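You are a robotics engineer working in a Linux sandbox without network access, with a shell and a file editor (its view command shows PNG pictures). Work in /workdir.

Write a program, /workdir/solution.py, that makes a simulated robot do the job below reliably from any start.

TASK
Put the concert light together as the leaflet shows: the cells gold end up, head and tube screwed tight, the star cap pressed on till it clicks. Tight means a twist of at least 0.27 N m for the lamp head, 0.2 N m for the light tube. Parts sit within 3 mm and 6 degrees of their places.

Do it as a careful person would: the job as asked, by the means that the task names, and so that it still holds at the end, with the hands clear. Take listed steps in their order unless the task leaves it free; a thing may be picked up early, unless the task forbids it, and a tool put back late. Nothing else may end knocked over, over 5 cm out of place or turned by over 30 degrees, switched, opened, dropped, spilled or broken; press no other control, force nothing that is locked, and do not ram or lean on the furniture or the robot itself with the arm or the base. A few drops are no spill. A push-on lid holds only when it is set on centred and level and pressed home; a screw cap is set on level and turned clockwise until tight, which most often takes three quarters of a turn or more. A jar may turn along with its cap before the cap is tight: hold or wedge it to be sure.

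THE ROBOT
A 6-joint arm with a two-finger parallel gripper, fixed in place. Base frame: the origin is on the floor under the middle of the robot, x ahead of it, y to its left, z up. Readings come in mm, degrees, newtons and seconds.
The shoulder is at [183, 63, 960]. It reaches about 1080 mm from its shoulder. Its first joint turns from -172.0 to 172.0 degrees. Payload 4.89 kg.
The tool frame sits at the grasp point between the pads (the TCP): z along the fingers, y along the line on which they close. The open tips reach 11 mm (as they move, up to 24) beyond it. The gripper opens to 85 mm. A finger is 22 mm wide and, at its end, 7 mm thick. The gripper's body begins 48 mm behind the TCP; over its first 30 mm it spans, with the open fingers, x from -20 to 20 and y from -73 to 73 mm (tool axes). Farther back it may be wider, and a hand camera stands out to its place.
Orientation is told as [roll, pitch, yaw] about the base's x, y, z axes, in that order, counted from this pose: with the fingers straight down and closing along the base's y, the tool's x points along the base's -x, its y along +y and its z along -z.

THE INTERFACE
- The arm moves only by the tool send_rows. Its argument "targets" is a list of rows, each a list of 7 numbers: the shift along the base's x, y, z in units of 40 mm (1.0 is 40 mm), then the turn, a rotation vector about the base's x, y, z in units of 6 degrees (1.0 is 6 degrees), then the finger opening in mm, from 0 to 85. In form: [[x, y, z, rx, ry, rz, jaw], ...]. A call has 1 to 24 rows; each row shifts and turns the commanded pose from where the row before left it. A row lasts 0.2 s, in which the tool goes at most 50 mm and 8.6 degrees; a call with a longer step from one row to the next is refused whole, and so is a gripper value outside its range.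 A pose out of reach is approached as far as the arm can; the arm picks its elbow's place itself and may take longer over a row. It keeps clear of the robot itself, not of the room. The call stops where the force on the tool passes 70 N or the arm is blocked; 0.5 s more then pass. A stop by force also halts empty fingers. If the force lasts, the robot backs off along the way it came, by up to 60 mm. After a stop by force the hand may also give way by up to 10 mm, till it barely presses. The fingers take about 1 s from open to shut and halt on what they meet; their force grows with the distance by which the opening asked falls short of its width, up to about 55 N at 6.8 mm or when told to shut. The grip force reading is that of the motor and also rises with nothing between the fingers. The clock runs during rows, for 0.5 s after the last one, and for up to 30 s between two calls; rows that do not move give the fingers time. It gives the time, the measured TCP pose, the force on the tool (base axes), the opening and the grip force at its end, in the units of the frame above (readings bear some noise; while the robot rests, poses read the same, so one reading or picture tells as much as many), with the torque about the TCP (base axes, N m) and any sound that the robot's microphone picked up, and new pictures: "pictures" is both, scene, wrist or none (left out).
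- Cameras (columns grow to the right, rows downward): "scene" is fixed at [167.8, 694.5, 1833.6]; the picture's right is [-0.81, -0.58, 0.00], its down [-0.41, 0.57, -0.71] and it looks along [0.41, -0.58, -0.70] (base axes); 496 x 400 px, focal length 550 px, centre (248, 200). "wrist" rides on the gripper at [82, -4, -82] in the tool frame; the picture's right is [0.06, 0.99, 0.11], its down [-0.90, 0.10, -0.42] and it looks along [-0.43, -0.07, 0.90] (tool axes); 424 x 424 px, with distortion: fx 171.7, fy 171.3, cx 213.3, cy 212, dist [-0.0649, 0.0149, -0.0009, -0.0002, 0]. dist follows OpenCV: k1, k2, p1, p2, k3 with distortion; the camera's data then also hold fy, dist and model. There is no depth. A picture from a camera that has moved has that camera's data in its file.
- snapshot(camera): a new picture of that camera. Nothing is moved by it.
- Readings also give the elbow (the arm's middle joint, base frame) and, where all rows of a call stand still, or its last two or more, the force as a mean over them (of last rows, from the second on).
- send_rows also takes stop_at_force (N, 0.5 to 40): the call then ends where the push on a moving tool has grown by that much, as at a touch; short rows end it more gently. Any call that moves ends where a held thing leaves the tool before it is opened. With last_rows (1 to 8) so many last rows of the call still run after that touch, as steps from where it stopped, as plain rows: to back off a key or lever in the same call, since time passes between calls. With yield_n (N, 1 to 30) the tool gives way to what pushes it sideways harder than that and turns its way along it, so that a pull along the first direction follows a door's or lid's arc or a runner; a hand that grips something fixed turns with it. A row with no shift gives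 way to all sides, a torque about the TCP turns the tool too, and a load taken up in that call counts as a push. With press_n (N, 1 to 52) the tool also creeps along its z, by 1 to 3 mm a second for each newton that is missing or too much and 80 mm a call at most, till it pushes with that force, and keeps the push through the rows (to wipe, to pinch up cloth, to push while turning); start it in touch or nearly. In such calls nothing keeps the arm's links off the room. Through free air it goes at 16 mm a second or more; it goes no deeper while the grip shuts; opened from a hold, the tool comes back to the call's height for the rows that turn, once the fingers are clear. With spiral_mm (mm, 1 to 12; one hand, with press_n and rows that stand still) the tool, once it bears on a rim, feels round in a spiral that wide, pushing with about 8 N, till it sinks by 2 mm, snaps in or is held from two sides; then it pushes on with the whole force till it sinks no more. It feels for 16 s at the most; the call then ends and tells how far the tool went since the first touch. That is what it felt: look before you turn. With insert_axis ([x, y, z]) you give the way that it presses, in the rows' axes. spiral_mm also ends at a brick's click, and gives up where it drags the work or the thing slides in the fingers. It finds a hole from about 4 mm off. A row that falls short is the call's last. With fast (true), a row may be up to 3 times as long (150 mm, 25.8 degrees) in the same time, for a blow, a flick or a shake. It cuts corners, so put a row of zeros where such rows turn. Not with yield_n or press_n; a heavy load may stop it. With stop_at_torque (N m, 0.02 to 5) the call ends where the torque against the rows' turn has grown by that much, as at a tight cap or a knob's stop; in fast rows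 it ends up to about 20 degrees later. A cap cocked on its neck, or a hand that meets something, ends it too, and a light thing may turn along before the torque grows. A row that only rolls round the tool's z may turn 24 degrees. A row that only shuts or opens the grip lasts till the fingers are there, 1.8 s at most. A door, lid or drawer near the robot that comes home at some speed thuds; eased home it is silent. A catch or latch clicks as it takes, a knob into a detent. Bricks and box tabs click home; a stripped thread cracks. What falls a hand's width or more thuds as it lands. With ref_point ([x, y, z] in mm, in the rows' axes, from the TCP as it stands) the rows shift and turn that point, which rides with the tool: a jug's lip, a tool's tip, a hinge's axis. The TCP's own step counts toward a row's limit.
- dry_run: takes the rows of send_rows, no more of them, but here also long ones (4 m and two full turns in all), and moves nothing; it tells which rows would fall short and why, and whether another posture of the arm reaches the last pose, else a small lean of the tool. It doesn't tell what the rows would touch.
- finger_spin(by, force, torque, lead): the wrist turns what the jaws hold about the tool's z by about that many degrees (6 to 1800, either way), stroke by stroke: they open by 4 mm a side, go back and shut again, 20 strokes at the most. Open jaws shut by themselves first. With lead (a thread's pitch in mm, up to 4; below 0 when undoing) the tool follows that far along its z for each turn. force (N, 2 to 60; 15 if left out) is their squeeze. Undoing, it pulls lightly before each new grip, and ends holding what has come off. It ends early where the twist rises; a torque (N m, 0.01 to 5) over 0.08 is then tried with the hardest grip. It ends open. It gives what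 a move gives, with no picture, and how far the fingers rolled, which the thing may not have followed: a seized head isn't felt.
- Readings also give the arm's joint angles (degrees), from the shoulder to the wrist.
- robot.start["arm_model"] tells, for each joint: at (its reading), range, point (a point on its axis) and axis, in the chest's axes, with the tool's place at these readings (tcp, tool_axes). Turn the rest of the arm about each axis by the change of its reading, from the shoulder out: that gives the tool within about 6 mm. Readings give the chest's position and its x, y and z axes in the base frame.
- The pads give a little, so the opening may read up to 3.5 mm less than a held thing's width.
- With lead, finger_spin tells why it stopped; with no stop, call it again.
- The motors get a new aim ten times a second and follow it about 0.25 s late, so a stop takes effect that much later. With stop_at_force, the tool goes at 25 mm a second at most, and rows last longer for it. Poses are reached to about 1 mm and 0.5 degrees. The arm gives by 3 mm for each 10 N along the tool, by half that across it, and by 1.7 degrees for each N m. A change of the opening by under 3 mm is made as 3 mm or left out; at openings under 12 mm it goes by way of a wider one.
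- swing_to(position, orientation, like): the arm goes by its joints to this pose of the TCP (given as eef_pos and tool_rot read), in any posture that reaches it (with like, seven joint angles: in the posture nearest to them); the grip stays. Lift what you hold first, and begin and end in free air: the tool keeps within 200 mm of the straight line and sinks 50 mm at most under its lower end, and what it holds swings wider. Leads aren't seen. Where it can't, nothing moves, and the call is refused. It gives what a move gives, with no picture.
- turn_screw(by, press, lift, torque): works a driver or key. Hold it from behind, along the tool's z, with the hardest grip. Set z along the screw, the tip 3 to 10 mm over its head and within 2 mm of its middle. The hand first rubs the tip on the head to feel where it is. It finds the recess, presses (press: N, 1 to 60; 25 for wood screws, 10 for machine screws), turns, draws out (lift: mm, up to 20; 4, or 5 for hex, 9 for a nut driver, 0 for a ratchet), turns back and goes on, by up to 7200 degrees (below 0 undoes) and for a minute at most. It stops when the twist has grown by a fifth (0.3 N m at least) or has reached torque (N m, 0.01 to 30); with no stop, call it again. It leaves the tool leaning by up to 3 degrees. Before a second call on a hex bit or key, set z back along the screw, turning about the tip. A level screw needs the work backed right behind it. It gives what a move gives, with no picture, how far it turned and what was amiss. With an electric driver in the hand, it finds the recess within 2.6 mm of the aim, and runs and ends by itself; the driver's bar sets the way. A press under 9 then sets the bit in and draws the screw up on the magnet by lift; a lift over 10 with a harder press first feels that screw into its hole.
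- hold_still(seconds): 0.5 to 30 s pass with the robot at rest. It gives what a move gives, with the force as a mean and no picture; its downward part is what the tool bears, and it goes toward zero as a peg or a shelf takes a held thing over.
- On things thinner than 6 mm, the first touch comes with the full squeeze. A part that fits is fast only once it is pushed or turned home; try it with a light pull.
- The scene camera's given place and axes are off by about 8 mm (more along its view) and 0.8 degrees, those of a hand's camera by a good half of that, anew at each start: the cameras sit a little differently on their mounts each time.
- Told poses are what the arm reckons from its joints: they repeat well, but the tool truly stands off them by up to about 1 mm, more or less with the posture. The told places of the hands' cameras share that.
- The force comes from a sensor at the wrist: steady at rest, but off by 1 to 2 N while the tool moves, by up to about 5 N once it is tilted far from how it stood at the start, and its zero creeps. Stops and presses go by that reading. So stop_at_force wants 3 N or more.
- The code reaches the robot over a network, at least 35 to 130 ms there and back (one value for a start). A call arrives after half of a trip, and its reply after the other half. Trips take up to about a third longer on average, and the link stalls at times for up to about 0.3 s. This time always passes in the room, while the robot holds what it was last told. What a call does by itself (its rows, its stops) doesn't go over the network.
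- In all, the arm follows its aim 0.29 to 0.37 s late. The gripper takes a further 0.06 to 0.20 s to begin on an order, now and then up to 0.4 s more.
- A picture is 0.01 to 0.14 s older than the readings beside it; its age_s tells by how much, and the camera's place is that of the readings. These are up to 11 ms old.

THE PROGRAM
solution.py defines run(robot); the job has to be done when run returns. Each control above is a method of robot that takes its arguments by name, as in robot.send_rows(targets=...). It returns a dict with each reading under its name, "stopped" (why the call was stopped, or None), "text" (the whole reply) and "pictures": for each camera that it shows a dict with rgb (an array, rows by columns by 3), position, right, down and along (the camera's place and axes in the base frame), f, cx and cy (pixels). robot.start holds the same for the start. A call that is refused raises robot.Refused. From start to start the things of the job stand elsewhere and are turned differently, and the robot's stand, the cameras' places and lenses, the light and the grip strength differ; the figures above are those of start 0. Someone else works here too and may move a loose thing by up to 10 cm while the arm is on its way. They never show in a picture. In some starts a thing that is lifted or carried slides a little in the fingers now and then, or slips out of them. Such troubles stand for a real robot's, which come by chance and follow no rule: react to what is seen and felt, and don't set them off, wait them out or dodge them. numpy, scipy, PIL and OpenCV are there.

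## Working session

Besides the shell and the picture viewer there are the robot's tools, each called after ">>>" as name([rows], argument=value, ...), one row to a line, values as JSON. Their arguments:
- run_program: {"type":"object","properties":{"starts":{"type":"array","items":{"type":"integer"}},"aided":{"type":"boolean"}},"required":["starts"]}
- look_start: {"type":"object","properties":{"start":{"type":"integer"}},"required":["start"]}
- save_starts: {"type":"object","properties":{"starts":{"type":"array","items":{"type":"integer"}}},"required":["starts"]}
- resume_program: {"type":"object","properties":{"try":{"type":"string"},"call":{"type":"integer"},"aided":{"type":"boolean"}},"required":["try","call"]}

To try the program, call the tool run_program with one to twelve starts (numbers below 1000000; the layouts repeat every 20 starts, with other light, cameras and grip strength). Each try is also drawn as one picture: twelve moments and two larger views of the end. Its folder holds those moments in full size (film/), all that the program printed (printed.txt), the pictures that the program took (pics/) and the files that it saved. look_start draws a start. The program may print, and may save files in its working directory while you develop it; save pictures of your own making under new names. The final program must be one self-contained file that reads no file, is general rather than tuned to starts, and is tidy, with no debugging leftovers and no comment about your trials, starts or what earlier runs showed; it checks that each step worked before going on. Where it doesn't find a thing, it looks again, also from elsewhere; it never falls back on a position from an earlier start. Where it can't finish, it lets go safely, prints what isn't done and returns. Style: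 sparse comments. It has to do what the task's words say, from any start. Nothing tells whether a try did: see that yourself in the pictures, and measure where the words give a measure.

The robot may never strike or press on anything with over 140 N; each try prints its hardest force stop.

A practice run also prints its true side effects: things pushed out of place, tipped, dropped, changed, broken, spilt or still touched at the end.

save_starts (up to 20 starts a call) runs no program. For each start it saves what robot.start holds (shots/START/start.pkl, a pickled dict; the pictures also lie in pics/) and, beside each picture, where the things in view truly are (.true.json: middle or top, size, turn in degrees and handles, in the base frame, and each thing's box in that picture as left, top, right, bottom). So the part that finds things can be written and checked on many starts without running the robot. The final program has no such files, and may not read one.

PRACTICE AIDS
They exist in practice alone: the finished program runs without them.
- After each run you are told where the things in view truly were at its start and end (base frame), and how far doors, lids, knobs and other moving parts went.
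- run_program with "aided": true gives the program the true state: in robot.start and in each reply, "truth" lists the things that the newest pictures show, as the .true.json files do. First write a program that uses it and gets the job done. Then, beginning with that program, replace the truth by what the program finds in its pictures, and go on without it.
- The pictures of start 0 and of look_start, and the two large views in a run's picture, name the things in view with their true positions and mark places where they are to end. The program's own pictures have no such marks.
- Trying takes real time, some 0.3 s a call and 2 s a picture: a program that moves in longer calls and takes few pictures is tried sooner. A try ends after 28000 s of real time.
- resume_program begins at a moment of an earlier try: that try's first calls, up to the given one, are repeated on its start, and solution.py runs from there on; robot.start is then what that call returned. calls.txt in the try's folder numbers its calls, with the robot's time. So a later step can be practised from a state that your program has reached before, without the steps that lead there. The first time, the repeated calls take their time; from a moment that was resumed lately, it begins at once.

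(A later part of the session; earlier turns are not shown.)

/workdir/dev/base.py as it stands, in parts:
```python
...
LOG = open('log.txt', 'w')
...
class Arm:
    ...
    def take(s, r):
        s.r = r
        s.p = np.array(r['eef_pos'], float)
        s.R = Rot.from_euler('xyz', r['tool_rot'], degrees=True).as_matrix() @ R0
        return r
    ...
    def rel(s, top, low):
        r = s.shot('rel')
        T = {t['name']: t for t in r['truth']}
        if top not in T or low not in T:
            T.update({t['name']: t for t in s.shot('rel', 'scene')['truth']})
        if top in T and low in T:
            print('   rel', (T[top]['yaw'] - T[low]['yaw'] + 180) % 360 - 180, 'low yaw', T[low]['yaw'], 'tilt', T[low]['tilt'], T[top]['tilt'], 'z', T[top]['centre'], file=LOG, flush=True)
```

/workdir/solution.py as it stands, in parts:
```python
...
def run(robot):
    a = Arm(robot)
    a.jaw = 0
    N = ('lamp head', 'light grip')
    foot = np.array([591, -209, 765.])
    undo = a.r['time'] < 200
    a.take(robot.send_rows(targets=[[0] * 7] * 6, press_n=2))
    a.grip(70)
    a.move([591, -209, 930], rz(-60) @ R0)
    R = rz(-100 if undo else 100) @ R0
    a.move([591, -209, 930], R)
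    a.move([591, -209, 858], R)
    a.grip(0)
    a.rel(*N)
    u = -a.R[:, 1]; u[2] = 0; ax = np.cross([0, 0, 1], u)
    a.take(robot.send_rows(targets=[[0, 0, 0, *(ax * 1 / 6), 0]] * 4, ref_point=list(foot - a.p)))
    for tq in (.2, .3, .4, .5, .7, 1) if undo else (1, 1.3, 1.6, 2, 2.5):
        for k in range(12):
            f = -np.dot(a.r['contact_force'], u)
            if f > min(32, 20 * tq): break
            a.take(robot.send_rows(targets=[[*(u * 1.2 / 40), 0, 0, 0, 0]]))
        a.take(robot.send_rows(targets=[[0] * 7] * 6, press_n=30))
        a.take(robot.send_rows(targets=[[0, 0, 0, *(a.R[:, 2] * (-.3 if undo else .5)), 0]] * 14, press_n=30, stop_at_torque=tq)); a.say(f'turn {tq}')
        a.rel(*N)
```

```bash
cd /workdir && cat runs/019*/log.txt; echo; cat runs/020*/log.txt
```

```text
   rel -123.0 low yaw 135.0 tilt 1 1 z [591.0, -208.0, 851.0]
turn 1 330.5 [599.1, -206.9, 858.8] [4.5, 2.7, 74.6] F [-6.3, -0.3, 2.8] T [0.08, -0.22, 0.12] o 37.4 81.3 ['stopped in row 11: the torque ']
   rel -126.0 low yaw 115.0 tilt 5 5 z [599.0, -207.0, 852.0]
turn 1.3 344.7 [600.8, -205.5, 857.8] [1.5, 6.5, 33.8] F [-28.1, 1.6, 32.4] T [0.2, 0.48, 0.52] o 37.1 75.9 []
   rel -133.0 low yaw 89.0 tilt 6 6 z [600.0, -206.0, 851.0]
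turn 1.6 354.3 [602.2, -205.1, 857.4] [-4.0, 6.1, -8.3] F [-30.4, 2.7, 33.3] T [0.18, 0.52, 0.59] o 37.4 75.5 []
   rel -136.0 low yaw 54.0 tilt 6 6 z [600.0, -205.0, 852.0]
turn 2 361.9 [604.3, -206.9, 857.4] [-8.1, 2.0, -50.1] F [-28.1, -1.6, 31.7] T [0.18, 0.76, 0.71] o 38.2 82.0 []
   rel -138.0 low yaw 26.0 tilt 7 7 z [600.0, -202.0, 852.0]
turn 2.5 370.3 [601.7, -213.8, 858.8] [-7.3, -4.8, -91.0] F [-44.2, -20.6, 37.7] T [0.53, 0.55, 1.1] o 37.1 73.0 []
   rel -141.0 low yaw 12.0 tilt 9 9 z [601.0, -200.0, 852.0]

   rel -78.0 low yaw -100.0 tilt 0 0 z [592.0, -208.0, 851.0]
turn 0.2 188.7 [585.8, -208.0, 858.4] [3.1, -0.2, -98.9] F [0.7, -1.0, 0.4] T [0.03, 0.13, 0.01] o 37.1 81.2 ['stopped in row 3: the torque g']
   rel -78.0 low yaw -99.0 tilt 3 3 z [587.0, -208.0, 851.0]
turn 0.3 195.1 [585.6, -209.0, 858.2] [3.1, 0.1, -96.3] F [0.5, -0.5, -0.2] T [0.01, -0.01, 0.0] o 37.1 81.1 ['stopped in row 4: the torque g']
   rel -77.0 low yaw -98.0 tilt 3 3 z [586.0, -208.0, 851.0]
turn 0.4 204.9 [586.0, -208.6, 858.1] [3.0, -1.3, -71.8] F [5.3, 0.3, 29.7] T [0.37, 0.32, -0.13] o 37.1 82.0 []
   rel -56.0 low yaw -94.0 tilt 3 3 z [587.0, -208.0, 851.0]
turn 0.5 212.6 [585.9, -208.5, 858.2] [2.2, -2.8, -46.3] F [11.3, 1.3, 28.6] T [0.15, -0.06, -0.01] o 37.1 81.6 []
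   rel -30.0 low yaw -94.0 tilt 3 3 z [587.0, -208.0, 851.0]
turn 0.7 221.2 [585.7, -208.2, 858.3] [0.9, -4.0, -20.9] F [19.1, 1.5, 32.3] T [0.45, 0.08, -0.04] o 37.1 81.2 []
   rel -5.0 low yaw -94.0 tilt 3 3 z [587.0, -208.0, 852.0]
turn 1 227.9 [585.5, -207.9, 858.3] [-1.1, -4.5, 4.4] F [25.7, 1.2, 30.1] T [0.51, -0.12, -0.02] o 37.1 81.7 []
   rel 21.0 low yaw -95.0 tilt 3 3 z [587.0, -207.0, 852.0]
```

```bash
cd /workdir && sed -i "s/undo = a.r\['time'\] < 200/undo = True/" solution.py; cp solution.py dev/undo.py
```

```text
(no output)
```

>>> resume_program(try="011_start12", call=148, aided=true)

```text
start 12: the program ran to its end; ended at 275 s after 39 calls; force stops 0; side effects: wr head is still touched; wr head was turned back after it was tightened; picture: runs/021_start12/film.png
truly, at the start (base frame, mm): slim cell middle [456.0, -14.0, 773.0], turned 72.0 degrees; slim cell middle [460.0, -54.0, 773.0], turned 126.0 degrees; slim cell middle [464.0, -94.0, 773.0], turned 56.0 degrees; glitter rod middle [469.0, -135.0, 798.0], turned -21.0 degrees; lamp head middle [561.0, -347.0, 769.0], turned -147.0 degrees; light tube middle [604.0, -430.0, 763.0], turned -157.0 degrees; star cap middle [488.0, -517.0, 756.0], turned 3.0 degrees; cell holder middle [462.0, -74.0, 758.0], turned -84.0 degrees; leaflet middle [757.0, -179.0, 871.0], turned -89.0 degrees
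truly, at the end (base frame, mm): glitter rod middle [469.0, -135.0, 798.0], turned -21.0 degrees; lamp head middle [586.0, -206.0, 851.0], turned -78.0 degrees; light tube middle [604.0, -430.0, 763.0], turned -157.0 degrees; star cap middle [488.0, -517.0, 756.0], turned 3.0 degrees; light grip middle [589.0, -208.0, 796.0], turned -97.0 degrees; leaflet middle [757.0, -179.0, 871.0], turned -89.0 degrees; cell holder middle [462.0, -74.0, 758.0], turned -84.0 degrees
```

>>> resume_program(try="012_start12", call=212, aided=true)

```text
start 12: the program ran to its end; ended at 368 s after 48 calls; force stops 0; side effects: wr head is still touched; picture: runs/022_start12/film.png
truly, at the start (base frame, mm): slim cell middle [456.0, -14.0, 773.0], turned 72.0 degrees; slim cell middle [460.0, -54.0, 773.0], turned 126.0 degrees; slim cell middle [464.0, -94.0, 773.0], turned 56.0 degrees; glitter rod middle [469.0, -135.0, 798.0], turned -21.0 degrees; lamp head middle [561.0, -347.0, 769.0], turned -147.0 degrees; light tube middle [604.0, -430.0, 763.0], turned -157.0 degrees; star cap middle [488.0, -517.0, 756.0], turned 3.0 degrees; cell holder middle [462.0, -74.0, 758.0], turned -84.0 degrees; leaflet middle [757.0, -179.0, 871.0], turned -89.0 degrees
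truly, at the end (base frame, mm): glitter rod middle [469.0, -135.0, 798.0], turned -21.0 degrees; lamp head middle [583.0, -208.0, 852.0], turned 89.0 degrees; light tube middle [604.0, -430.0, 763.0], turned -157.0 degrees; star cap middle [488.0, -517.0, 756.0], turned 3.0 degrees; light grip middle [589.0, -208.0, 797.0], turned -175.0 degrees; leaflet middle [757.0, -179.0, 871.0], turned -89.0 degrees; cell holder middle [462.0, -74.0, 758.0], turned -84.0 degrees
```

```bash
cd /workdir && cat runs/021*/log.txt; echo; cat runs/022*/log.txt
```

```text
   rel -79.0 low yaw -123.0 tilt 0 0 z [591.0, -209.0, 851.0]
turn 0.2 232.2 [584.7, -208.4, 858.9] [3.7, -0.4, -87.9] F [1.0, -0.5, 1.4] T [0.1, 0.12, 0.01] o 37.1 81.0 ['stopped in row 8: the torque g']
   rel -72.0 low yaw -118.0 tilt 4 4 z [586.0, -208.0, 851.0]
turn 0.3 239.5 [584.7, -208.3, 859.1] [3.5, -1.1, -76.1] F [1.8, -0.9, 0.4] T [0.04, 0.11, -0.04] o 37.1 81.6 ['stopped in row 8: the torque g']
   rel -64.0 low yaw -114.0 tilt 4 4 z [586.0, -208.0, 851.0]
turn 0.4 250.2 [584.5, -208.8, 858.9] [3.1, -2.5, -51.4] F [5.1, 2.4, 28.8] T [0.3, 0.24, -0.24] o 37.1 81.2 []
   rel -51.0 low yaw -102.0 tilt 4 4 z [585.0, -209.0, 851.0]
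turn 0.5 261.0 [582.8, -208.4, 859.2] [1.8, -5.0, -25.8] F [13.6, 2.7, 31.1] T [0.35, -0.14, -0.09] o 37.1 81.2 []
   rel -33.0 low yaw -95.0 tilt 5 5 z [584.0, -208.0, 852.0]
turn 0.7 268.9 [584.6, -207.5, 859.1] [-1.2, -4.8, -0.6] F [23.9, 0.8, 31.8] T [0.45, 0.14, -0.03] o 37.1 81.3 []
   rel -6.0 low yaw -97.0 tilt 4 4 z [586.0, -207.0, 852.0]
turn 1 274.7 [584.4, -206.6, 859.0] [-3.4, -4.0, 24.6] F [25.3, 1.5, 31.6] T [0.8, 0.17, -0.03] o 37.1 81.3 []
   rel 19.0 low yaw -97.0 tilt 4 4 z [586.0, -206.0, 851.0]

   rel -124.0 low yaw 136.0 tilt 1 1 z [592.0, -209.0, 851.0]
turn 0.2 319.6 [585.1, -208.1, 858.4] [3.9, 0.1, -97.9] F [0.6, -0.6, 1.1] T [0.12, -0.04, 0.01] o 37.4 87.1 ['stopped in row 3: the torque g']
   rel -123.0 low yaw 137.0 tilt 4 4 z [586.0, -208.0, 851.0]
turn 0.3 326.9 [584.7, -208.4, 858.2] [4.2, 0.2, -95.5] F [1.9, -0.7, 1.6] T [0.05, 0.07, 0.06] o 37.4 87.6 ['stopped in row 4: the torque g']
   rel -122.0 low yaw 138.0 tilt 4 4 z [586.0, -208.0, 851.0]
turn 0.4 333.3 [584.7, -208.6, 858.5] [4.1, 0.2, -92.8] F [2.8, -1.2, 1.4] T [0.14, 0.19, 0.04] o 37.4 87.7 ['stopped in row 4: the torque g']
   rel -121.0 low yaw 140.0 tilt 4 4 z [586.0, -208.0, 851.0]
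turn 0.5 343.6 [584.7, -208.6, 858.2] [4.0, -1.2, -71.9] F [1.9, -0.5, 0.2] T [0.05, 0.07, -0.07] o 37.4 87.1 ['stopped in row 14: the torque ']
   rel -115.0 low yaw 155.0 tilt 4 4 z [586.0, -208.0, 851.0]
turn 0.7 357.2 [583.0, -208.7, 858.5] [3.8, -3.7, -47.3] F [9.7, 1.6, 29.5] T [0.42, -0.02, -0.27] o 37.4 87.7 []
   rel -107.0 low yaw 171.0 tilt 5 5 z [584.0, -208.0, 851.0]
turn 1 368.0 [581.9, -207.9, 858.2] [1.4, -6.2, -21.8] F [19.2, 2.2, 31.1] T [0.41, -0.37, -0.09] o 37.4 88.4 []
   rel -96.0 low yaw -175.0 tilt 5 5 z [583.0, -208.0, 852.0]
```

>>> resume_program(try="009_start12", call=127, aided=true)

```text
start 12: the program ran to its end; ended at 239 s after 36 calls; force stops 0; side effects: wr head is still touched; wr head was turned back after it was tightened; picture: runs/023_start12/film.png
truly, at the start (base frame, mm): slim cell middle [456.0, -14.0, 773.0], turned 72.0 degrees; slim cell middle [460.0, -54.0, 773.0], turned 126.0 degrees; slim cell middle [464.0, -94.0, 773.0], turned 56.0 degrees; glitter rod middle [469.0, -135.0, 798.0], turned -21.0 degrees; lamp head middle [561.0, -347.0, 769.0], turned -147.0 degrees; light tube middle [604.0, -430.0, 763.0], turned -157.0 degrees; star cap middle [488.0, -517.0, 756.0], turned 3.0 degrees; cell holder middle [462.0, -74.0, 758.0], turned -84.0 degrees; leaflet middle [757.0, -179.0, 871.0], turned -89.0 degrees
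truly, at the end (base frame, mm): glitter rod middle [469.0, -135.0, 798.0], turned -21.0 degrees; lamp head middle [586.0, -206.0, 852.0], turned -28.0 degrees; light tube middle [604.0, -430.0, 763.0], turned -157.0 degrees; star cap middle [488.0, -517.0, 756.0], turned 3.0 degrees; light grip middle [589.0, -208.0, 796.0], turned -97.0 degrees; leaflet middle [757.0, -179.0, 871.0], turned -89.0 degrees; cell holder middle [462.0, -74.0, 758.0], turned -84.0 degrees
```

>>> resume_program(try="011_start12", call=139, aided=true)

```text
start 12: the program ran to its end; ended at 253 s after 38 calls; force stops 0; side effects: wr head is still touched; wr head was turned back after it was tightened; picture: runs/024_start12/film.png
truly, at the start (base frame, mm): slim cell middle [456.0, -14.0, 773.0], turned 72.0 degrees; slim cell middle [460.0, -54.0, 773.0], turned 126.0 degrees; slim cell middle [464.0, -94.0, 773.0], turned 56.0 degrees; glitter rod middle [469.0, -135.0, 798.0], turned -21.0 degrees; lamp head middle [561.0, -347.0, 769.0], turned -147.0 degrees; light tube middle [604.0, -430.0, 763.0], turned -157.0 degrees; star cap middle [488.0, -517.0, 756.0], turned 3.0 degrees; cell holder middle [462.0, -74.0, 758.0], turned -84.0 degrees; leaflet middle [757.0, -179.0, 871.0], turned -89.0 degrees
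truly, at the end (base frame, mm): glitter rod middle [469.0, -135.0, 798.0], turned -21.0 degrees; lamp head middle [586.0, -208.0, 851.0], turned -59.0 degrees; light tube middle [604.0, -430.0, 763.0], turned -157.0 degrees; star cap middle [488.0, -517.0, 756.0], turned 3.0 degrees; light grip middle [590.0, -209.0, 796.0], turned -96.0 degrees; leaflet middle [757.0, -179.0, 871.0], turned -89.0 degrees; cell holder middle [462.0, -74.0, 758.0], turned -84.0 degrees
```

```bash
cd /workdir && grep rel runs/023*/log.txt | cut -c1-30; echo; grep rel runs/024*/log.txt | cut -c1-30
```

```text
   rel -56.0 low yaw -100.0 ti
   rel -56.0 low yaw -98.0 til
   rel -31.0 low yaw -97.0 til
   rel -5.0 low yaw -98.0 tilt
   rel 20.0 low yaw -98.0 tilt
   rel 44.0 low yaw -97.0 tilt
   rel 69.0 low yaw -97.0 tilt

   rel -64.0 low yaw -98.0 til
   rel -65.0 low yaw -96.0 til
   rel -63.0 low yaw -96.0 til
   rel -39.0 low yaw -95.0 til
   rel -13.0 low yaw -96.0 til
   rel 12.0 low yaw -96.0 tilt
   rel 37.0 low yaw -96.0 tilt
```

```bash
cd /workdir && grep " 101.1 s" runs/016_start12/calls.txt;  grep " 349.[67] s" runs/014_start12/calls.txt; cat dev/base.py > solution.py; cat >> solution.py <<'EOF'

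def run(robot):
    a = Arm(robot)
    a.jaw = 0
    N = ('lamp head', 'light grip') if a.r['time'] < 300 else ('light tube', 'lamp head')
    a.take(robot.send_rows(targets=[[0] * 7] * 8, press_n=50))
    for k in range(16):
        if k: a.take(robot.send_rows(targets=[[0, 0, 0, *(a.R[:, 2] * 2 / 6), 0]] * 2, press_n=50))
        tw = [-np.dot(a.r['torque'], a.R[:, 2])]
        for i in range(4):
            a.take(robot.hold_still(seconds=0.5)); tw.append(-np.dot(a.r['torque'], a.R[:, 2]))
        print(4 * k, np.round(tw, 2), a.r['contact_force'], end=' ', file=LOG)
        a.rel(*N)
EOF
```

```text
50 101.1 s send_rows
237 349.6 s send_rows
238 349.7 s snapshot
```

>>> resume_program(try="009_start12", call=127, aided=true)

```text
start 12: the program ran to its end; ended at 276 s after 96 calls; force stops 0; side effects: wr head is still touched; picture: runs/025_start12/film.png
truly, at the start (base frame, mm): slim cell middle [456.0, -14.0, 773.0], turned 72.0 degrees; slim cell middle [460.0, -54.0, 773.0], turned 126.0 degrees; slim cell middle [464.0, -94.0, 773.0], turned 56.0 degrees; glitter rod middle [469.0, -135.0, 798.0], turned -21.0 degrees; lamp head middle [561.0, -347.0, 769.0], turned -147.0 degrees; light tube middle [604.0, -430.0, 763.0], turned -157.0 degrees; star cap middle [488.0, -517.0, 756.0], turned 3.0 degrees; cell holder middle [462.0, -74.0, 758.0], turned -84.0 degrees; leaflet middle [757.0, -179.0, 871.0], turned -89.0 degrees
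truly, at the end (base frame, mm): glitter rod middle [469.0, -135.0, 798.0], turned -21.0 degrees; lamp head middle [593.0, -210.0, 850.0], turned 146.0 degrees; light tube middle [604.0, -430.0, 763.0], turned -157.0 degrees; star cap middle [488.0, -517.0, 756.0], turned 3.0 degrees; light grip middle [592.0, -210.0, 796.0], turned -129.0 degrees; leaflet middle [757.0, -179.0, 871.0], turned -89.0 degrees; cell holder middle [462.0, -74.0, 758.0], turned -84.0 degrees
```

>>> resume_program(try="016_start12", call=50, aided=true)

```text
start 12: the program ran to its end; ended at 194 s after 96 calls; force stops 0; side effects: wr head is still touched; picture: runs/026_start12/film.png
truly, at the start (base frame, mm): slim cell middle [456.0, -14.0, 773.0], turned 72.0 degrees; slim cell middle [460.0, -54.0, 773.0], turned 126.0 degrees; slim cell middle [464.0, -94.0, 773.0], turned 56.0 degrees; glitter rod middle [469.0, -135.0, 798.0], turned -21.0 degrees; lamp head middle [561.0, -347.0, 769.0], turned -147.0 degrees; light tube middle [604.0, -430.0, 763.0], turned -157.0 degrees; star cap middle [488.0, -517.0, 756.0], turned 3.0 degrees; cell holder middle [462.0, -74.0, 758.0], turned -84.0 degrees; leaflet middle [757.0, -179.0, 871.0], turned -89.0 degrees
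truly, at the end (base frame, mm): slim cell middle [456.0, -14.0, 773.0], turned 72.0 degrees; slim cell middle [460.0, -54.0, 773.0], turned 126.0 degrees; slim cell middle [464.0, -94.0, 773.0], turned 56.0 degrees; glitter rod middle [469.0, -135.0, 798.0], turned -21.0 degrees; lamp head middle [592.0, -208.0, 851.0], turned 147.0 degrees; light tube middle [604.0, -430.0, 763.0], turned -157.0 degrees; star cap middle [488.0, -517.0, 756.0], turned 3.0 degrees; light grip middle [592.0, -208.0, 796.0], turned -135.0 degrees; leaflet middle [757.0, -179.0, 871.0], turned -89.0 degrees; cell holder middle [462.0, -74.0, 758.0], turned -84.0 degrees
```

>>> resume_program(try="014_start12", call=237, aided=true)

```text
start 12: the program ran to its end; ended at 443 s after 96 calls; force stops 0; side effects: wr tube is still touched; picture: runs/027_start12/film.png
truly, at the start (base frame, mm): slim cell middle [456.0, -14.0, 773.0], turned 72.0 degrees; slim cell middle [460.0, -54.0, 773.0], turned 126.0 degrees; slim cell middle [464.0, -94.0, 773.0], turned 56.0 degrees; glitter rod middle [469.0, -135.0, 798.0], turned -21.0 degrees; lamp head middle [561.0, -347.0, 769.0], turned -147.0 degrees; light tube middle [604.0, -430.0, 763.0], turned -157.0 degrees; star cap middle [488.0, -517.0, 756.0], turned 3.0 degrees; cell holder middle [462.0, -74.0, 758.0], turned -84.0 degrees; leaflet middle [757.0, -179.0, 871.0], turned -89.0 degrees
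truly, at the end (base frame, mm): glitter rod middle [592.0, -211.0, 910.0], turned -73.0 degrees; lamp head middle [592.0, -210.0, 851.0], turned 106.0 degrees; light tube middle [593.0, -211.0, 917.0], turned 39.0 degrees; star cap middle [488.0, -517.0, 756.0], turned 3.0 degrees; light grip middle [592.0, -209.0, 796.0], turned -168.0 degrees; leaflet middle [757.0, -179.0, 871.0], turned -89.0 degrees; cell holder middle [462.0, -74.0, 758.0], turned -84.0 degrees
```

```bash
cd /workdir && for n in 025 026 027; do sed 's/ tilt.*//' runs/$n*/log.txt; echo; done
```

```text
0 [-0.01 -0.01 -0.01  0.    0.  ] [-8.8, 6.0, 50.6]    rel -56.0 low yaw -100.0
4 [0.16 0.08 0.07 0.06 0.05] [-7.5, 5.5, 50.3]    rel -58.0 low yaw -102.0
8 [0.17 0.08 0.07 0.08 0.07] [-8.1, 5.2, 48.6]    rel -59.0 low yaw -104.0
12 [0.18 0.04 0.03 0.02 0.02] [-7.1, 5.8, 47.8]    rel -62.0 low yaw -106.0
16 [0.18 0.05 0.04 0.03 0.02] [-9.0, 6.4, 50.6]    rel -62.0 low yaw -109.0
20 [ 0.16 -0.01 -0.03 -0.04 -0.03] [-6.7, 5.9, 50.4]    rel -63.0 low yaw -112.0
24 [ 0.14  0.01  0.   -0.02 -0.01] [-7.2, 5.3, 50.4]    rel -64.0 low yaw -115.0
28 [0.2  0.07 0.06 0.05 0.04] [-7.8, 5.5, 49.5]    rel -65.0 low yaw -118.0
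32 [0.16 0.07 0.07 0.05 0.05] [-6.8, 5.8, 50.2]    rel -66.0 low yaw -121.0
36 [0.05 0.02 0.03 0.02 0.03] [-8.9, 6.4, 50.4]    rel -69.0 low yaw -122.0
40 [0.07 0.03 0.02 0.02 0.01] [-9.0, 5.2, 49.5]    rel -73.0 low yaw -122.0
44 [0.12 0.03 0.01 0.01 0.01] [-7.9, 5.4, 50.2]    rel -75.0 low yaw -123.0
48 [ 0.12  0.03  0.01 -0.01 -0.  ] [-8.7, 6.4, 50.9]    rel -78.0 low yaw -124.0
52 [0.14 0.06 0.03 0.02 0.01] [-9.8, 6.8, 51.2]    rel -81.0 low yaw -125.0
56 [0.15 0.07 0.04 0.01 0.01] [-9.4, 6.6, 50.2]    rel -83.0 low yaw -127.0
60 [ 0.16  0.06  0.02 -0.   -0.01] [-9.6, 3.5, 50.1]    rel -85.0 low yaw -129.0

0 [0.   0.   0.02 0.04 0.05] [-6.2, 5.4, 49.9]    rel -64.0 low yaw -90.0
4 [0.23 0.11 0.05 0.04 0.04] [-8.3, 3.1, 50.5]    rel -67.0 low yaw -91.0
8 [0.19 0.05 0.02 0.04 0.01] [-8.1, 3.8, 50.4]    rel -70.0 low yaw -93.0
12 [0.12 0.03 0.02 0.02 0.03] [-8.3, 3.9, 49.9]    rel -70.0 low yaw -96.0
16 [0.12 0.04 0.05 0.02 0.06] [-8.2, 2.0, 47.8]    rel -71.0 low yaw -99.0
20 [0.26 0.11 0.09 0.09 0.09] [-9.3, 3.7, 50.3]    rel -73.0 low yaw -101.0
24 [0.31 0.09 0.06 0.07 0.06] [-7.2, 5.1, 50.4]    rel -75.0 low yaw -103.0
28 [0.35 0.22 0.15 0.12 0.1 ] [-11.6, 4.0, 50.5]    rel -77.0 low yaw -105.0
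32 [0.35 0.17 0.11 0.09 0.09] [-10.6, 4.3, 48.0]    rel -79.0 low yaw -107.0
36 [0.41 0.18 0.13 0.09 0.08] [-11.4, 4.2, 51.4]    rel -79.0 low yaw -111.0
40 [0.42 0.15 0.11 0.08 0.08] [-10.7, 3.9, 51.5]    rel -79.0 low yaw -115.0
44 [0.49 0.24 0.2  0.13 0.11] [-12.1, 3.7, 51.1]    rel -78.0 low yaw -119.0
48 [0.47 0.23 0.16 0.12 0.11] [-10.8, 4.1, 48.6]    rel -79.0 low yaw -123.0
52 [0.44 0.19 0.13 0.11 0.09] [-10.7, 3.6, 48.5]    rel -79.0 low yaw -127.0
56 [0.52 0.24 0.16 0.13 0.12] [-14.0, 5.9, 50.9]    rel -79.0 low yaw -131.0
60 [0.43 0.2  0.17 0.17 0.17] [-13.8, 4.9, 51.9]    rel -78.0 low yaw -135.0

0 [-0.03 -0.02 -0.01  0.    0.  ] [-5.3, 2.7, 50.6]    rel -62.0 low yaw 159.0
4 [0.11 0.05 0.02 0.02 0.01] [-4.4, 2.4, 50.5]    rel -64.0 low yaw 157.0
8 [0.13 0.05 0.04 0.04 0.03] [-3.4, 1.5, 50.1]    rel -65.0 low yaw 155.0
12 [0.11 0.04 0.03 0.02 0.01] [-4.3, 1.6, 50.1]    rel -67.0 low yaw 153.0
16 [0.2  0.07 0.04 0.03 0.01] [-4.7, 1.7, 50.7]    rel -67.0 low yaw 149.0
20 [0.26 0.09 0.07 0.05 0.05] [-4.2, 2.1, 50.5]    rel -67.0 low yaw 145.0
24 [0.22 0.13 0.1  0.09 0.08] [-4.8, 2.0, 50.0]    rel -68.0 low yaw 142.0
28 [0.27 0.12 0.12 0.1  0.1 ] [-5.1, 2.0, 51.0]    rel -68.0 low yaw 138.0
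32 [0.28 0.12 0.11 0.1  0.07] [-4.7, 1.5, 50.4]    rel -68.0 low yaw 134.0
36 [0.28 0.12 0.08 0.07 0.07] [-5.0, 1.7, 47.7]    rel -68.0 low yaw 130.0
40 [0.21 0.11 0.07 0.06 0.05] [-6.1, 1.3, 50.1]    rel -68.0 low yaw 126.0
44 [0.29 0.14 0.12 0.09 0.08] [-6.2, 1.7, 50.2]    rel -68.0 low yaw 122.0
48 [0.29 0.18 0.14 0.11 0.11] [-6.0, 1.9, 50.3]    rel -67.0 low yaw 118.0
52 [0.31 0.18 0.13 0.11 0.08] [-5.9, 1.4, 49.2]    rel -68.0 low yaw 114.0
56 [0.26 0.13 0.1  0.08 0.07] [-7.2, 2.4, 49.1]    rel -67.0 low yaw 110.0
60 [0.26 0.13 0.09 0.07 0.05] [-7.4, 1.6, 49.0]    rel -67.0 low yaw 106.0
```

```bash
cd /workdir && ls && cat dev/base.py && cat dev/vis0.py && cat dev/mont.py && ls runs
```

```text
dev
pics
runs
shots
solution.py
start0
import pickle
import numpy as np
import cv2
from scipy.spatial.transform import Rotation as Rot

LOG = open('log.txt', 'w')
R0 = np.diag([-1.0, 1.0, -1.0])

def rz(a): return Rot.from_euler('z', a, degrees=True).as_matrix()
def ry(a): return Rot.from_euler('y', a, degrees=True).as_matrix()
def rx(a): return Rot.from_euler('x', a, degrees=True).as_matrix()

class Arm:
    def __init__(s, robot):
        s.robot = robot
        s.jaw = 85.0 if robot.start['opening'] > 80 else robot.start['opening']
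        s.take(robot.start)
        s.n = 0
    def take(s, r):
        s.r = r
        s.p = np.array(r['eef_pos'], float)
        s.R = Rot.from_euler('xyz', r['tool_rot'], degrees=True).as_matrix() @ R0
        return r
    def move(s, p=None, R=None, jaw=None, step=45, turn=8, **kw):
        p = s.p if p is None else np.array(p, float)
        R = s.R if R is None else R
        if jaw is not None: s.jaw = jaw
        d = p - s.p
        w = np.degrees(Rot.from_matrix(R @ s.R.T).as_rotvec())
        n = int(max(1, np.ceil(np.linalg.norm(d) / step), np.ceil(np.linalg.norm(w) / turn)))
        rows = [[*(d / n / 40), *(w / n / 6), s.jaw]] * n
        for i in range(0, n, 24):
            r = s.take(s.robot.send_rows(targets=[list(map(float, x)) for x in rows[i:i + 24]], **kw))
            if r['stopped']: 
                pass
                break
        return r
    def shot(s, name, cam='wrist'):
        r = s.robot.snapshot(camera=cam)
        pic = r['pictures'][cam]
        pickle.dump(dict(pic=pic, p=s.p, R=s.R, truth=r.get('truth'), opening=s.r['opening']), open(f'{s.n:02d}_{name}.pkl', 'wb'))
        s.n += 1
        return r
    def grip(s, jaw):
        s.jaw = jaw
        return s.take(s.robot.send_rows(targets=[[0, 0, 0, 0, 0, 0, jaw]]))
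    def say(s, name):
        r = s.r
        extra = [l[:30] if l.startswith("stopped in") else l for l in r['text'].split('\n') if l.split(':')[0] not in ('time', 'eef_pos', 'tool_rot', 'contact_force', 'torque', 'opening', 'grasp_force', 'joint angles', 'elbow', 'chest position', 'chest axes', 'mean force', "joints allow a turn about the tool's z of")]
        print(name, r['time'], r['eef_pos'], r['tool_rot'], 'F', r['contact_force'], 'T', r['torque'], 'o', r['opening'], r['grasp_force'], extra, file=LOG, flush=True)
    def truth(s, tag, *names):
        r = s.shot(tag)
        out = {t['name']: t for t in r['truth'] if t['name'] in names}
        if len(out) < len(names):
            r = s.shot(tag, 'scene')
            out.update({t['name']: t for t in r['truth'] if t['name'] in names})
        print('  truth', tag, [(n, t['centre'], t['yaw'], t['tilt'], t['foot_top_z']) for n, t in out.items()], file=LOG, flush=True)
        return out.get(names[0])
    def rel(s, top, low):
        r = s.shot('rel')
        T = {t['name']: t for t in r['truth']}
        if top not in T or low not in T:
            T.update({t['name']: t for t in s.shot('rel', 'scene')['truth']})
        if top in T and low in T:
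            print('   rel', (T[top]['yaw'] - T[low]['yaw'] + 180) % 360 - 180, 'low yaw', T[low]['yaw'], 'tilt', T[low]['tilt'], T[top]['tilt'], 'z', T[top]['centre'], file=LOG, flush=True)
import pickle,numpy as np,cv2
def proj(p,X):
    X=np.asarray(X,float)-p['position']
    z=X@p['along'];x=X@p['right']/z;y=X@p['down']/z
    k1,k2,p1,p2,k3=p.get('dist',np.zeros(5)); r2=x*x+y*y
    k=1+r2*(k1+r2*(k2+r2*k3))
    return np.stack([p['cx']+p['f']*(x*k+2*p1*x*y+p2*(r2+2*x*x)),p['cy']+p.get('fy',p['f'])*(y*k+p1*(r2+2*y*y)+2*p2*x*y)],-1)
def rect(p,c,u,v,half,res):
    g=np.arange(-half,half+1e-6,res)
    X=np.array(c)+g[None,:,None]*np.array(u)+g[:,None,None]*np.array(v)
    uv=proj(p,X).astype(np.float32)
    return cv2.remap(p['rgb'],uv[...,0],uv[...,1],cv2.INTER_CUBIC)
import sys,pickle,numpy as np
from PIL import Image, ImageDraw
def load(f):
    if f.endswith('.pkl'): return Image.fromarray(pickle.load(open(f,'rb'))['pic']['rgb'])
    return Image.open(f).convert('RGB')
out,cols,sc=sys.argv[1],int(sys.argv[2]),float(sys.argv[3])
fs=sys.argv[4:]
ims=[load(f) for f in fs]
ims=[m.resize((int(m.width*sc),int(m.height*sc)),Image.LANCZOS) for m in ims]
w=max(m.width for m in ims);h=max(m.height for m in ims)
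W=Image.new('RGB',(w*cols,h*((len(ims)+cols-1)//cols)))
for i,m in enumerate(ims):
    ImageDraw.Draw(m).text((3,3),'/'.join(fs[i].split('/')[-3:])[-48:],fill=(255,255,0))
    W.paste(m,(w*(i%cols),h*(i//cols)))
W.save(out)
002_start12
004_start12
004_start3
005_start12
006_start12
007_start12
008_start12
009_start12
010_start12
011_start12
012_start12
013_start12
014_start12
015_start12
016_start12
017_start12
018_start12
019_start12
020_start12
021_start12
022_start12
023_start12
024_start12
025_start12
026_start12
027_start12
```

```bash
cd /workdir && cat solution.py | tail -60; cat runs/014_start12/solution.py | tail -80; cat runs/013_start12/solution.py | tail -80
```

```text
    def take(s, r):
        s.r = r
        s.p = np.array(r['eef_pos'], float)
        s.R = Rot.from_euler('xyz', r['tool_rot'], degrees=True).as_matrix() @ R0
        return r
    def move(s, p=None, R=None, jaw=None, step=45, turn=8, **kw):
        p = s.p if p is None else np.array(p, float)
        R = s.R if R is None else R
        if jaw is not None: s.jaw = jaw
        d = p - s.p
        w = np.degrees(Rot.from_matrix(R @ s.R.T).as_rotvec())
        n = int(max(1, np.ceil(np.linalg.norm(d) / step), np.ceil(np.linalg.norm(w) / turn)))
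        rows = [[*(d / n / 40), *(w / n / 6), s.jaw]] * n
        for i in range(0, n, 24):
            r = s.take(s.robot.send_rows(targets=[list(map(float, x)) for x in rows[i:i + 24]], **kw))
            if r['stopped']: 
                pass
                break
        return r
    def shot(s, name, cam='wrist'):
        r = s.robot.snapshot(camera=cam)
        pic = r['pictures'][cam]
        pickle.dump(dict(pic=pic, p=s.p, R=s.R, truth=r.get('truth'), opening=s.r['opening']), open(f'{s.n:02d}_{name}.pkl', 'wb'))
        s.n += 1
        return r
    def grip(s, jaw):
        s.jaw = jaw
        return s.take(s.robot.send_rows(targets=[[0, 0, 0, 0, 0, 0, jaw]]))
    def say(s, name):
        r = s.r
        extra = [l[:30] if l.startswith("stopped in") else l for l in r['text'].split('\n') if l.split(':')[0] not in ('time', 'eef_pos', 'tool_rot', 'contact_force', 'torque', 'opening', 'grasp_force', 'joint angles', 'elbow', 'chest position', 'chest axes', 'mean force', "joints allow a turn about the tool's z of")]
        print(name, r['time'], r['eef_pos'], r['tool_rot'], 'F', r['contact_force'], 'T', r['torque'], 'o', r['opening'], r['grasp_force'], extra, file=LOG, flush=True)
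    def truth(s, tag, *names):
        r = s.shot(tag)
        out = {t['name']: t for t in r['truth'] if t['name'] in names}
        if len(out) < len(names):
            r = s.shot(tag, 'scene')
            out.update({t['name']: t for t in r['truth'] if t['name'] in names})
        print('  truth', tag, [(n, t['centre'], t['yaw'], t['tilt'], t['foot_top_z']) for n, t in out.items()], file=LOG, flush=True)
        return out.get(names[0])
    def rel(s, top, low):
        r = s.shot('rel')
        T = {t['name']: t for t in r['truth']}
        if top not in T or low not in T:
            T.update({t['name']: t for t in s.shot('rel', 'scene')['truth']})
        if top in T and low in T:
            print('   rel', (T[top]['yaw'] - T[low]['yaw'] + 180) % 360 - 180, 'low yaw', T[low]['yaw'], 'tilt', T[low]['tilt'], T[top]['tilt'], 'z', T[top]['centre'], file=LOG, flush=True)

def run(robot):
    a = Arm(robot)
    a.jaw = 0
    N = ('lamp head', 'light grip') if a.r['time'] < 300 else ('light tube', 'lamp head')
    a.take(robot.send_rows(targets=[[0] * 7] * 8, press_n=50))
    for k in range(16):
        if k: a.take(robot.send_rows(targets=[[0, 0, 0, *(a.R[:, 2] * 2 / 6), 0]] * 2, press_n=50))
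        tw = [-np.dot(a.r['torque'], a.R[:, 2])]
        for i in range(4):
            a.take(robot.hold_still(seconds=0.5)); tw.append(-np.dot(a.r['torque'], a.R[:, 2]))
        print(4 * k, np.round(tw, 2), a.r['contact_force'], end=' ', file=LOG)
        a.rel(*N)
    def __init__(s, robot):
        s.robot = robot
        s.jaw = 85.0 if robot.start['opening'] > 80 else robot.start['opening']
        s.take(robot.start)
        s.n = 0
    def take(s, r):
        s.r = r
        s.p = np.array(r['eef_pos'], float)
        s.R = Rot.from_euler('xyz', r['tool_rot'], degrees=True).as_matrix() @ R0
        return r
    def move(s, p=None, R=None, jaw=None, step=45, turn=8, **kw):
        p = s.p if p is None else np.array(p, float)
        R = s.R if R is None else R
        if jaw is not None: s.jaw = jaw
        d = p - s.p
        w = np.degrees(Rot.from_matrix(R @ s.R.T).as_rotvec())
        n = int(max(1, np.ceil(np.linalg.norm(d) / step), np.ceil(np.linalg.norm(w) / turn)))
        rows = [[*(d / n / 40), *(w / n / 6), s.jaw]] * n
        for i in range(0, n, 24):
            r = s.take(s.robot.send_rows(targets=[list(map(float, x)) for x in rows[i:i + 24]], **kw))
            if r['stopped']: 
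                pass
                break
        return r
    def shot(s, name, cam='wrist'):
        r = s.robot.snapshot(camera=cam)
        pic = r['pictures'][cam]
        pickle.dump(dict(pic=pic, p=s.p, R=s.R, truth=r.get('truth'), opening=s.r['opening']), open(f'{s.n:02d}_{name}.pkl', 'wb'))
        s.n += 1
        return r
    def grip(s, jaw):
        s.jaw = jaw
        return s.take(s.robot.send_rows(targets=[[0, 0, 0, 0, 0, 0, jaw]]))
    def say(s, name):
        r = s.r
        extra = [l[:30] if l.startswith("stopped in") else l for l in r['text'].split('\n') if l.split(':')[0] not in ('time', 'eef_pos', 'tool_rot', 'contact_force', 'torque', 'opening', 'grasp_force', 'joint angles', 'elbow', 'chest position', 'chest axes', 'mean force', "joints allow a turn about the tool's z of")]
        print(name, r['time'], r['eef_pos'], r['tool_rot'], 'F', r['contact_force'], 'T', r['torque'], 'o', r['opening'], r['grasp_force'], extra, file=LOG, flush=True)
    def truth(s, tag, *names):
        r = s.shot(tag)
        out = {t['name']: t for t in r['truth'] if t['name'] in names}
        if len(out) < len(names):
            r = s.shot(tag, 'scene')
            out.update({t['name']: t for t in r['truth'] if t['name'] in names})
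        print('  truth', tag, [(n, t['centre'], t['yaw'], t['tilt'], t['foot_top_z']) for n, t in out.items()], file=LOG, flush=True)
        return out.get(names[0])
    def rel(s, top, low):
        r = s.shot('rel')
        T = {t['name']: t for t in r['truth']}
        if top not in T or low not in T:
            T.update({t['name']: t for t in s.shot('rel', 'scene')['truth']})
        if top in T and low in T:
            print('   rel', (T[top]['yaw'] - T[low]['yaw'] + 180) % 360 - 180, 'low yaw', T[low]['yaw'], 'tilt', T[low]['tilt'], T[top]['tilt'], 'z', T[top]['centre'], file=LOG, flush=True)

def run(robot):
    a = Arm(robot)
    N = ('light tube', 'lamp head')
    p0 = np.array([591, -209.7, 965.])
    a.move(p0, rz(90) @ R0)
    done = False
    for k in range(7):
        a.grip(0)
        a.take(robot.send_rows(targets=[[0, 0, 0, 0, 0, 0, a.jaw]] * 4, press_n=25)); a.say('press')
        a.take(robot.send_rows(targets=[[0, 0, 0, 0, 0, -2, a.jaw]] * 20, press_n=25, stop_at_torque=0.13)); a.say('turn')
        a.rel(*N)
        if a.r['stopped']: break
        a.move(a.p + [0, 0, 7]); a.say('relax')
        a.grip(48)
        a.take(robot.send_rows(targets=[[0, 0, 0, 0, 0, 240 / 12 / 6, a.jaw]] * 12))
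        a.move(p0, rz(90) @ R0)
    foot = np.array([591, -209, 765.])
    u = -a.R[:, 1]; u[2] = 0; ax = np.cross([0, 0, 1], u)
    a.take(robot.send_rows(targets=[[0, 0, 0, *(ax * 1 / 6), 0]] * 4, ref_point=list(foot - a.p))); a.say('lean')
    for tq in (.2, .25, .3, .35, .4, .5, .6, .7, .8, 1):
        for k in range(5):
            f = -np.dot(a.r['contact_force'], u)
            if f > 10 * tq: break
            a.take(robot.send_rows(targets=[[0, 0, 0, *(ax * .4 / 6), 0]], ref_point=list(foot - a.p)))
        a.take(robot.send_rows(targets=[[0] * 7] * 6, press_n=30)); a.say('press')
        a.take(robot.send_rows(targets=[[0, 0, 0, *(a.R[:, 2] * .4), 0]] * 16, press_n=30, stop_at_torque=tq)); a.say(f'turn {tq}')
        a.rel(*N)
    def truth(s, tag, *names):
        r = s.shot(tag)
        out = {t['name']: t for t in r['truth'] if t['name'] in names}
        if len(out) < len(names):
            r = s.shot(tag, 'scene')
            out.update({t['name']: t for t in r['truth'] if t['name'] in names})
        print('  truth', tag, [(n, t['centre'], t['yaw'], t['tilt'], t['foot_top_z']) for n, t in out.items()], file=LOG, flush=True)
        return out.get(names[0])
    def rel(s, top, low):
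        r = s.shot('rel')
        T = {t['name']: t for t in r['truth']}
        if top not in T or low not in T:
            T.update({t['name']: t for t in s.shot('rel', 'scene')['truth']})
        if top in T and low in T:
            print('   rel', (T[top]['yaw'] - T[low]['yaw'] + 180) % 360 - 180, 'low yaw', T[low]['yaw'], 'tilt', T[low]['tilt'], T[top]['tilt'], 'z', T[top]['centre'], file=LOG, flush=True)

def tilt(az, deg):
    return Rot.from_rotvec(np.radians(deg) * (rz(az) @ [0, 1, 0])).as_matrix()

def run(robot):
    a = Arm(robot)
    a.grip(52)
    a.move([591, -209, 930], rz(0) @ R0)
    h = a.truth('head', 'lamp head', 'light grip')
    R = rz(-60) @ R0
    tgt = np.array([469, -135, 900.])
    for k in range(5):
        a.move(tgt, R, 34); a.say('settle')
    for k in range(4):
        a.take(robot.send_rows(targets=[[.3 / 40, 0, 0, 0, 0, 0, 34]])); a.say('nudge')
    t = a.truth('rod', 'glitter rod')
    c = np.array(t['centre']); c[2] = t['foot_top_z'][1]
    a.move(c + [0, 0, 0], R); a.grip(12); a.say('grip')
    a.move(c + [0, 0, 30], R, step=10)
    a.move([c[0], c[1], 1000], R)
    g = np.array(h['centre']); g[2] = h['foot_top_z'][1]
    a.move([g[0], g[1], 1000], R)
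    a.move(g + [0, 0, 95 + 5], R); a.say('over')
    a.truth('over', 'glitter rod', 'lamp head')
    a.move(g + [0, 0, 95 - 30], R, step=3, stop_at_force=5); a.say('down')
    a.truth('down', 'glitter rod', 'lamp head')
    a.take(robot.send_rows(targets=[[0] * 6 + [a.jaw]] * 6, press_n=15)); a.say('press')
    a.truth('down', 'glitter rod', 'lamp head')
    a.move(a.p + [0, 0, 4.5]); a.say('relax')
    a.grip(40)
    a.move(a.p + [0, 0, 50])
    a.truth('rodin', 'glitter rod', 'lamp head')
    a.move([604, -430, 1000], R0, 50)
    t = a.truth('tube', 'light tube')
    az = 113
    u = rz(az) @ [1, 0, 0]
    R = tilt(az, 35) @ rz(az) @ R0
    c = np.array(t['centre']) + u * 5
    a.move(c + [0, 0, 200], R); a.say('high')
    p = c + [0, 0, 0] - R[:, 2] * 13
    a.move(p + [0, 0, 50], R); a.say('pre')
    a.truth('pre', 'light tube')
    a.move(p, R, step=5, stop_at_force=6); a.say('at')
    a.grip(26); a.say('grip')
    a.truth('grip', 'light tube')
    a.move(p + [0, 0, 30], R, step=10)
    a.move([p[0], p[1], 1050], R)
    a.truth('lift', 'light tube')
    az2 = 20
    R2 = tilt(az2, 35 - 90) @ rz(az2) @ R0
    a.move(a.p, R2); a.say('erect'); print(a.r['joint angles'], file=LOG)
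    t = a.truth('erect', 'light tube')
    off = a.p - t['centre']
    a.move([g[0] + off[0], g[1] + off[1], 1050], R2); a.say('over')
    t = a.truth('over', 'light tube', 'glitter rod')
    a.move(a.p + [0, 0, -100], R2, step=5, stop_at_force=6); a.say('mid')
    t = a.truth('mid', 'light tube', 'lamp head')
    a.move(a.p + [0, 0, -40], R2, step=3, stop_at_force=5); a.say('down')
    t = a.truth('down', 'light tube', 'lamp head')
    a.grip(50)
    a.move(a.p - R2[:, 2] * 60, R2)
    t = a.truth('back', 'light tube', 'lamp head')
    a.move([a.p[0], a.p[1], 1040], R2)
    a.move([g[0], g[1], 1010], rz(90) @ R0)
    t = a.truth('top', 'light tube', 'lamp head')
```

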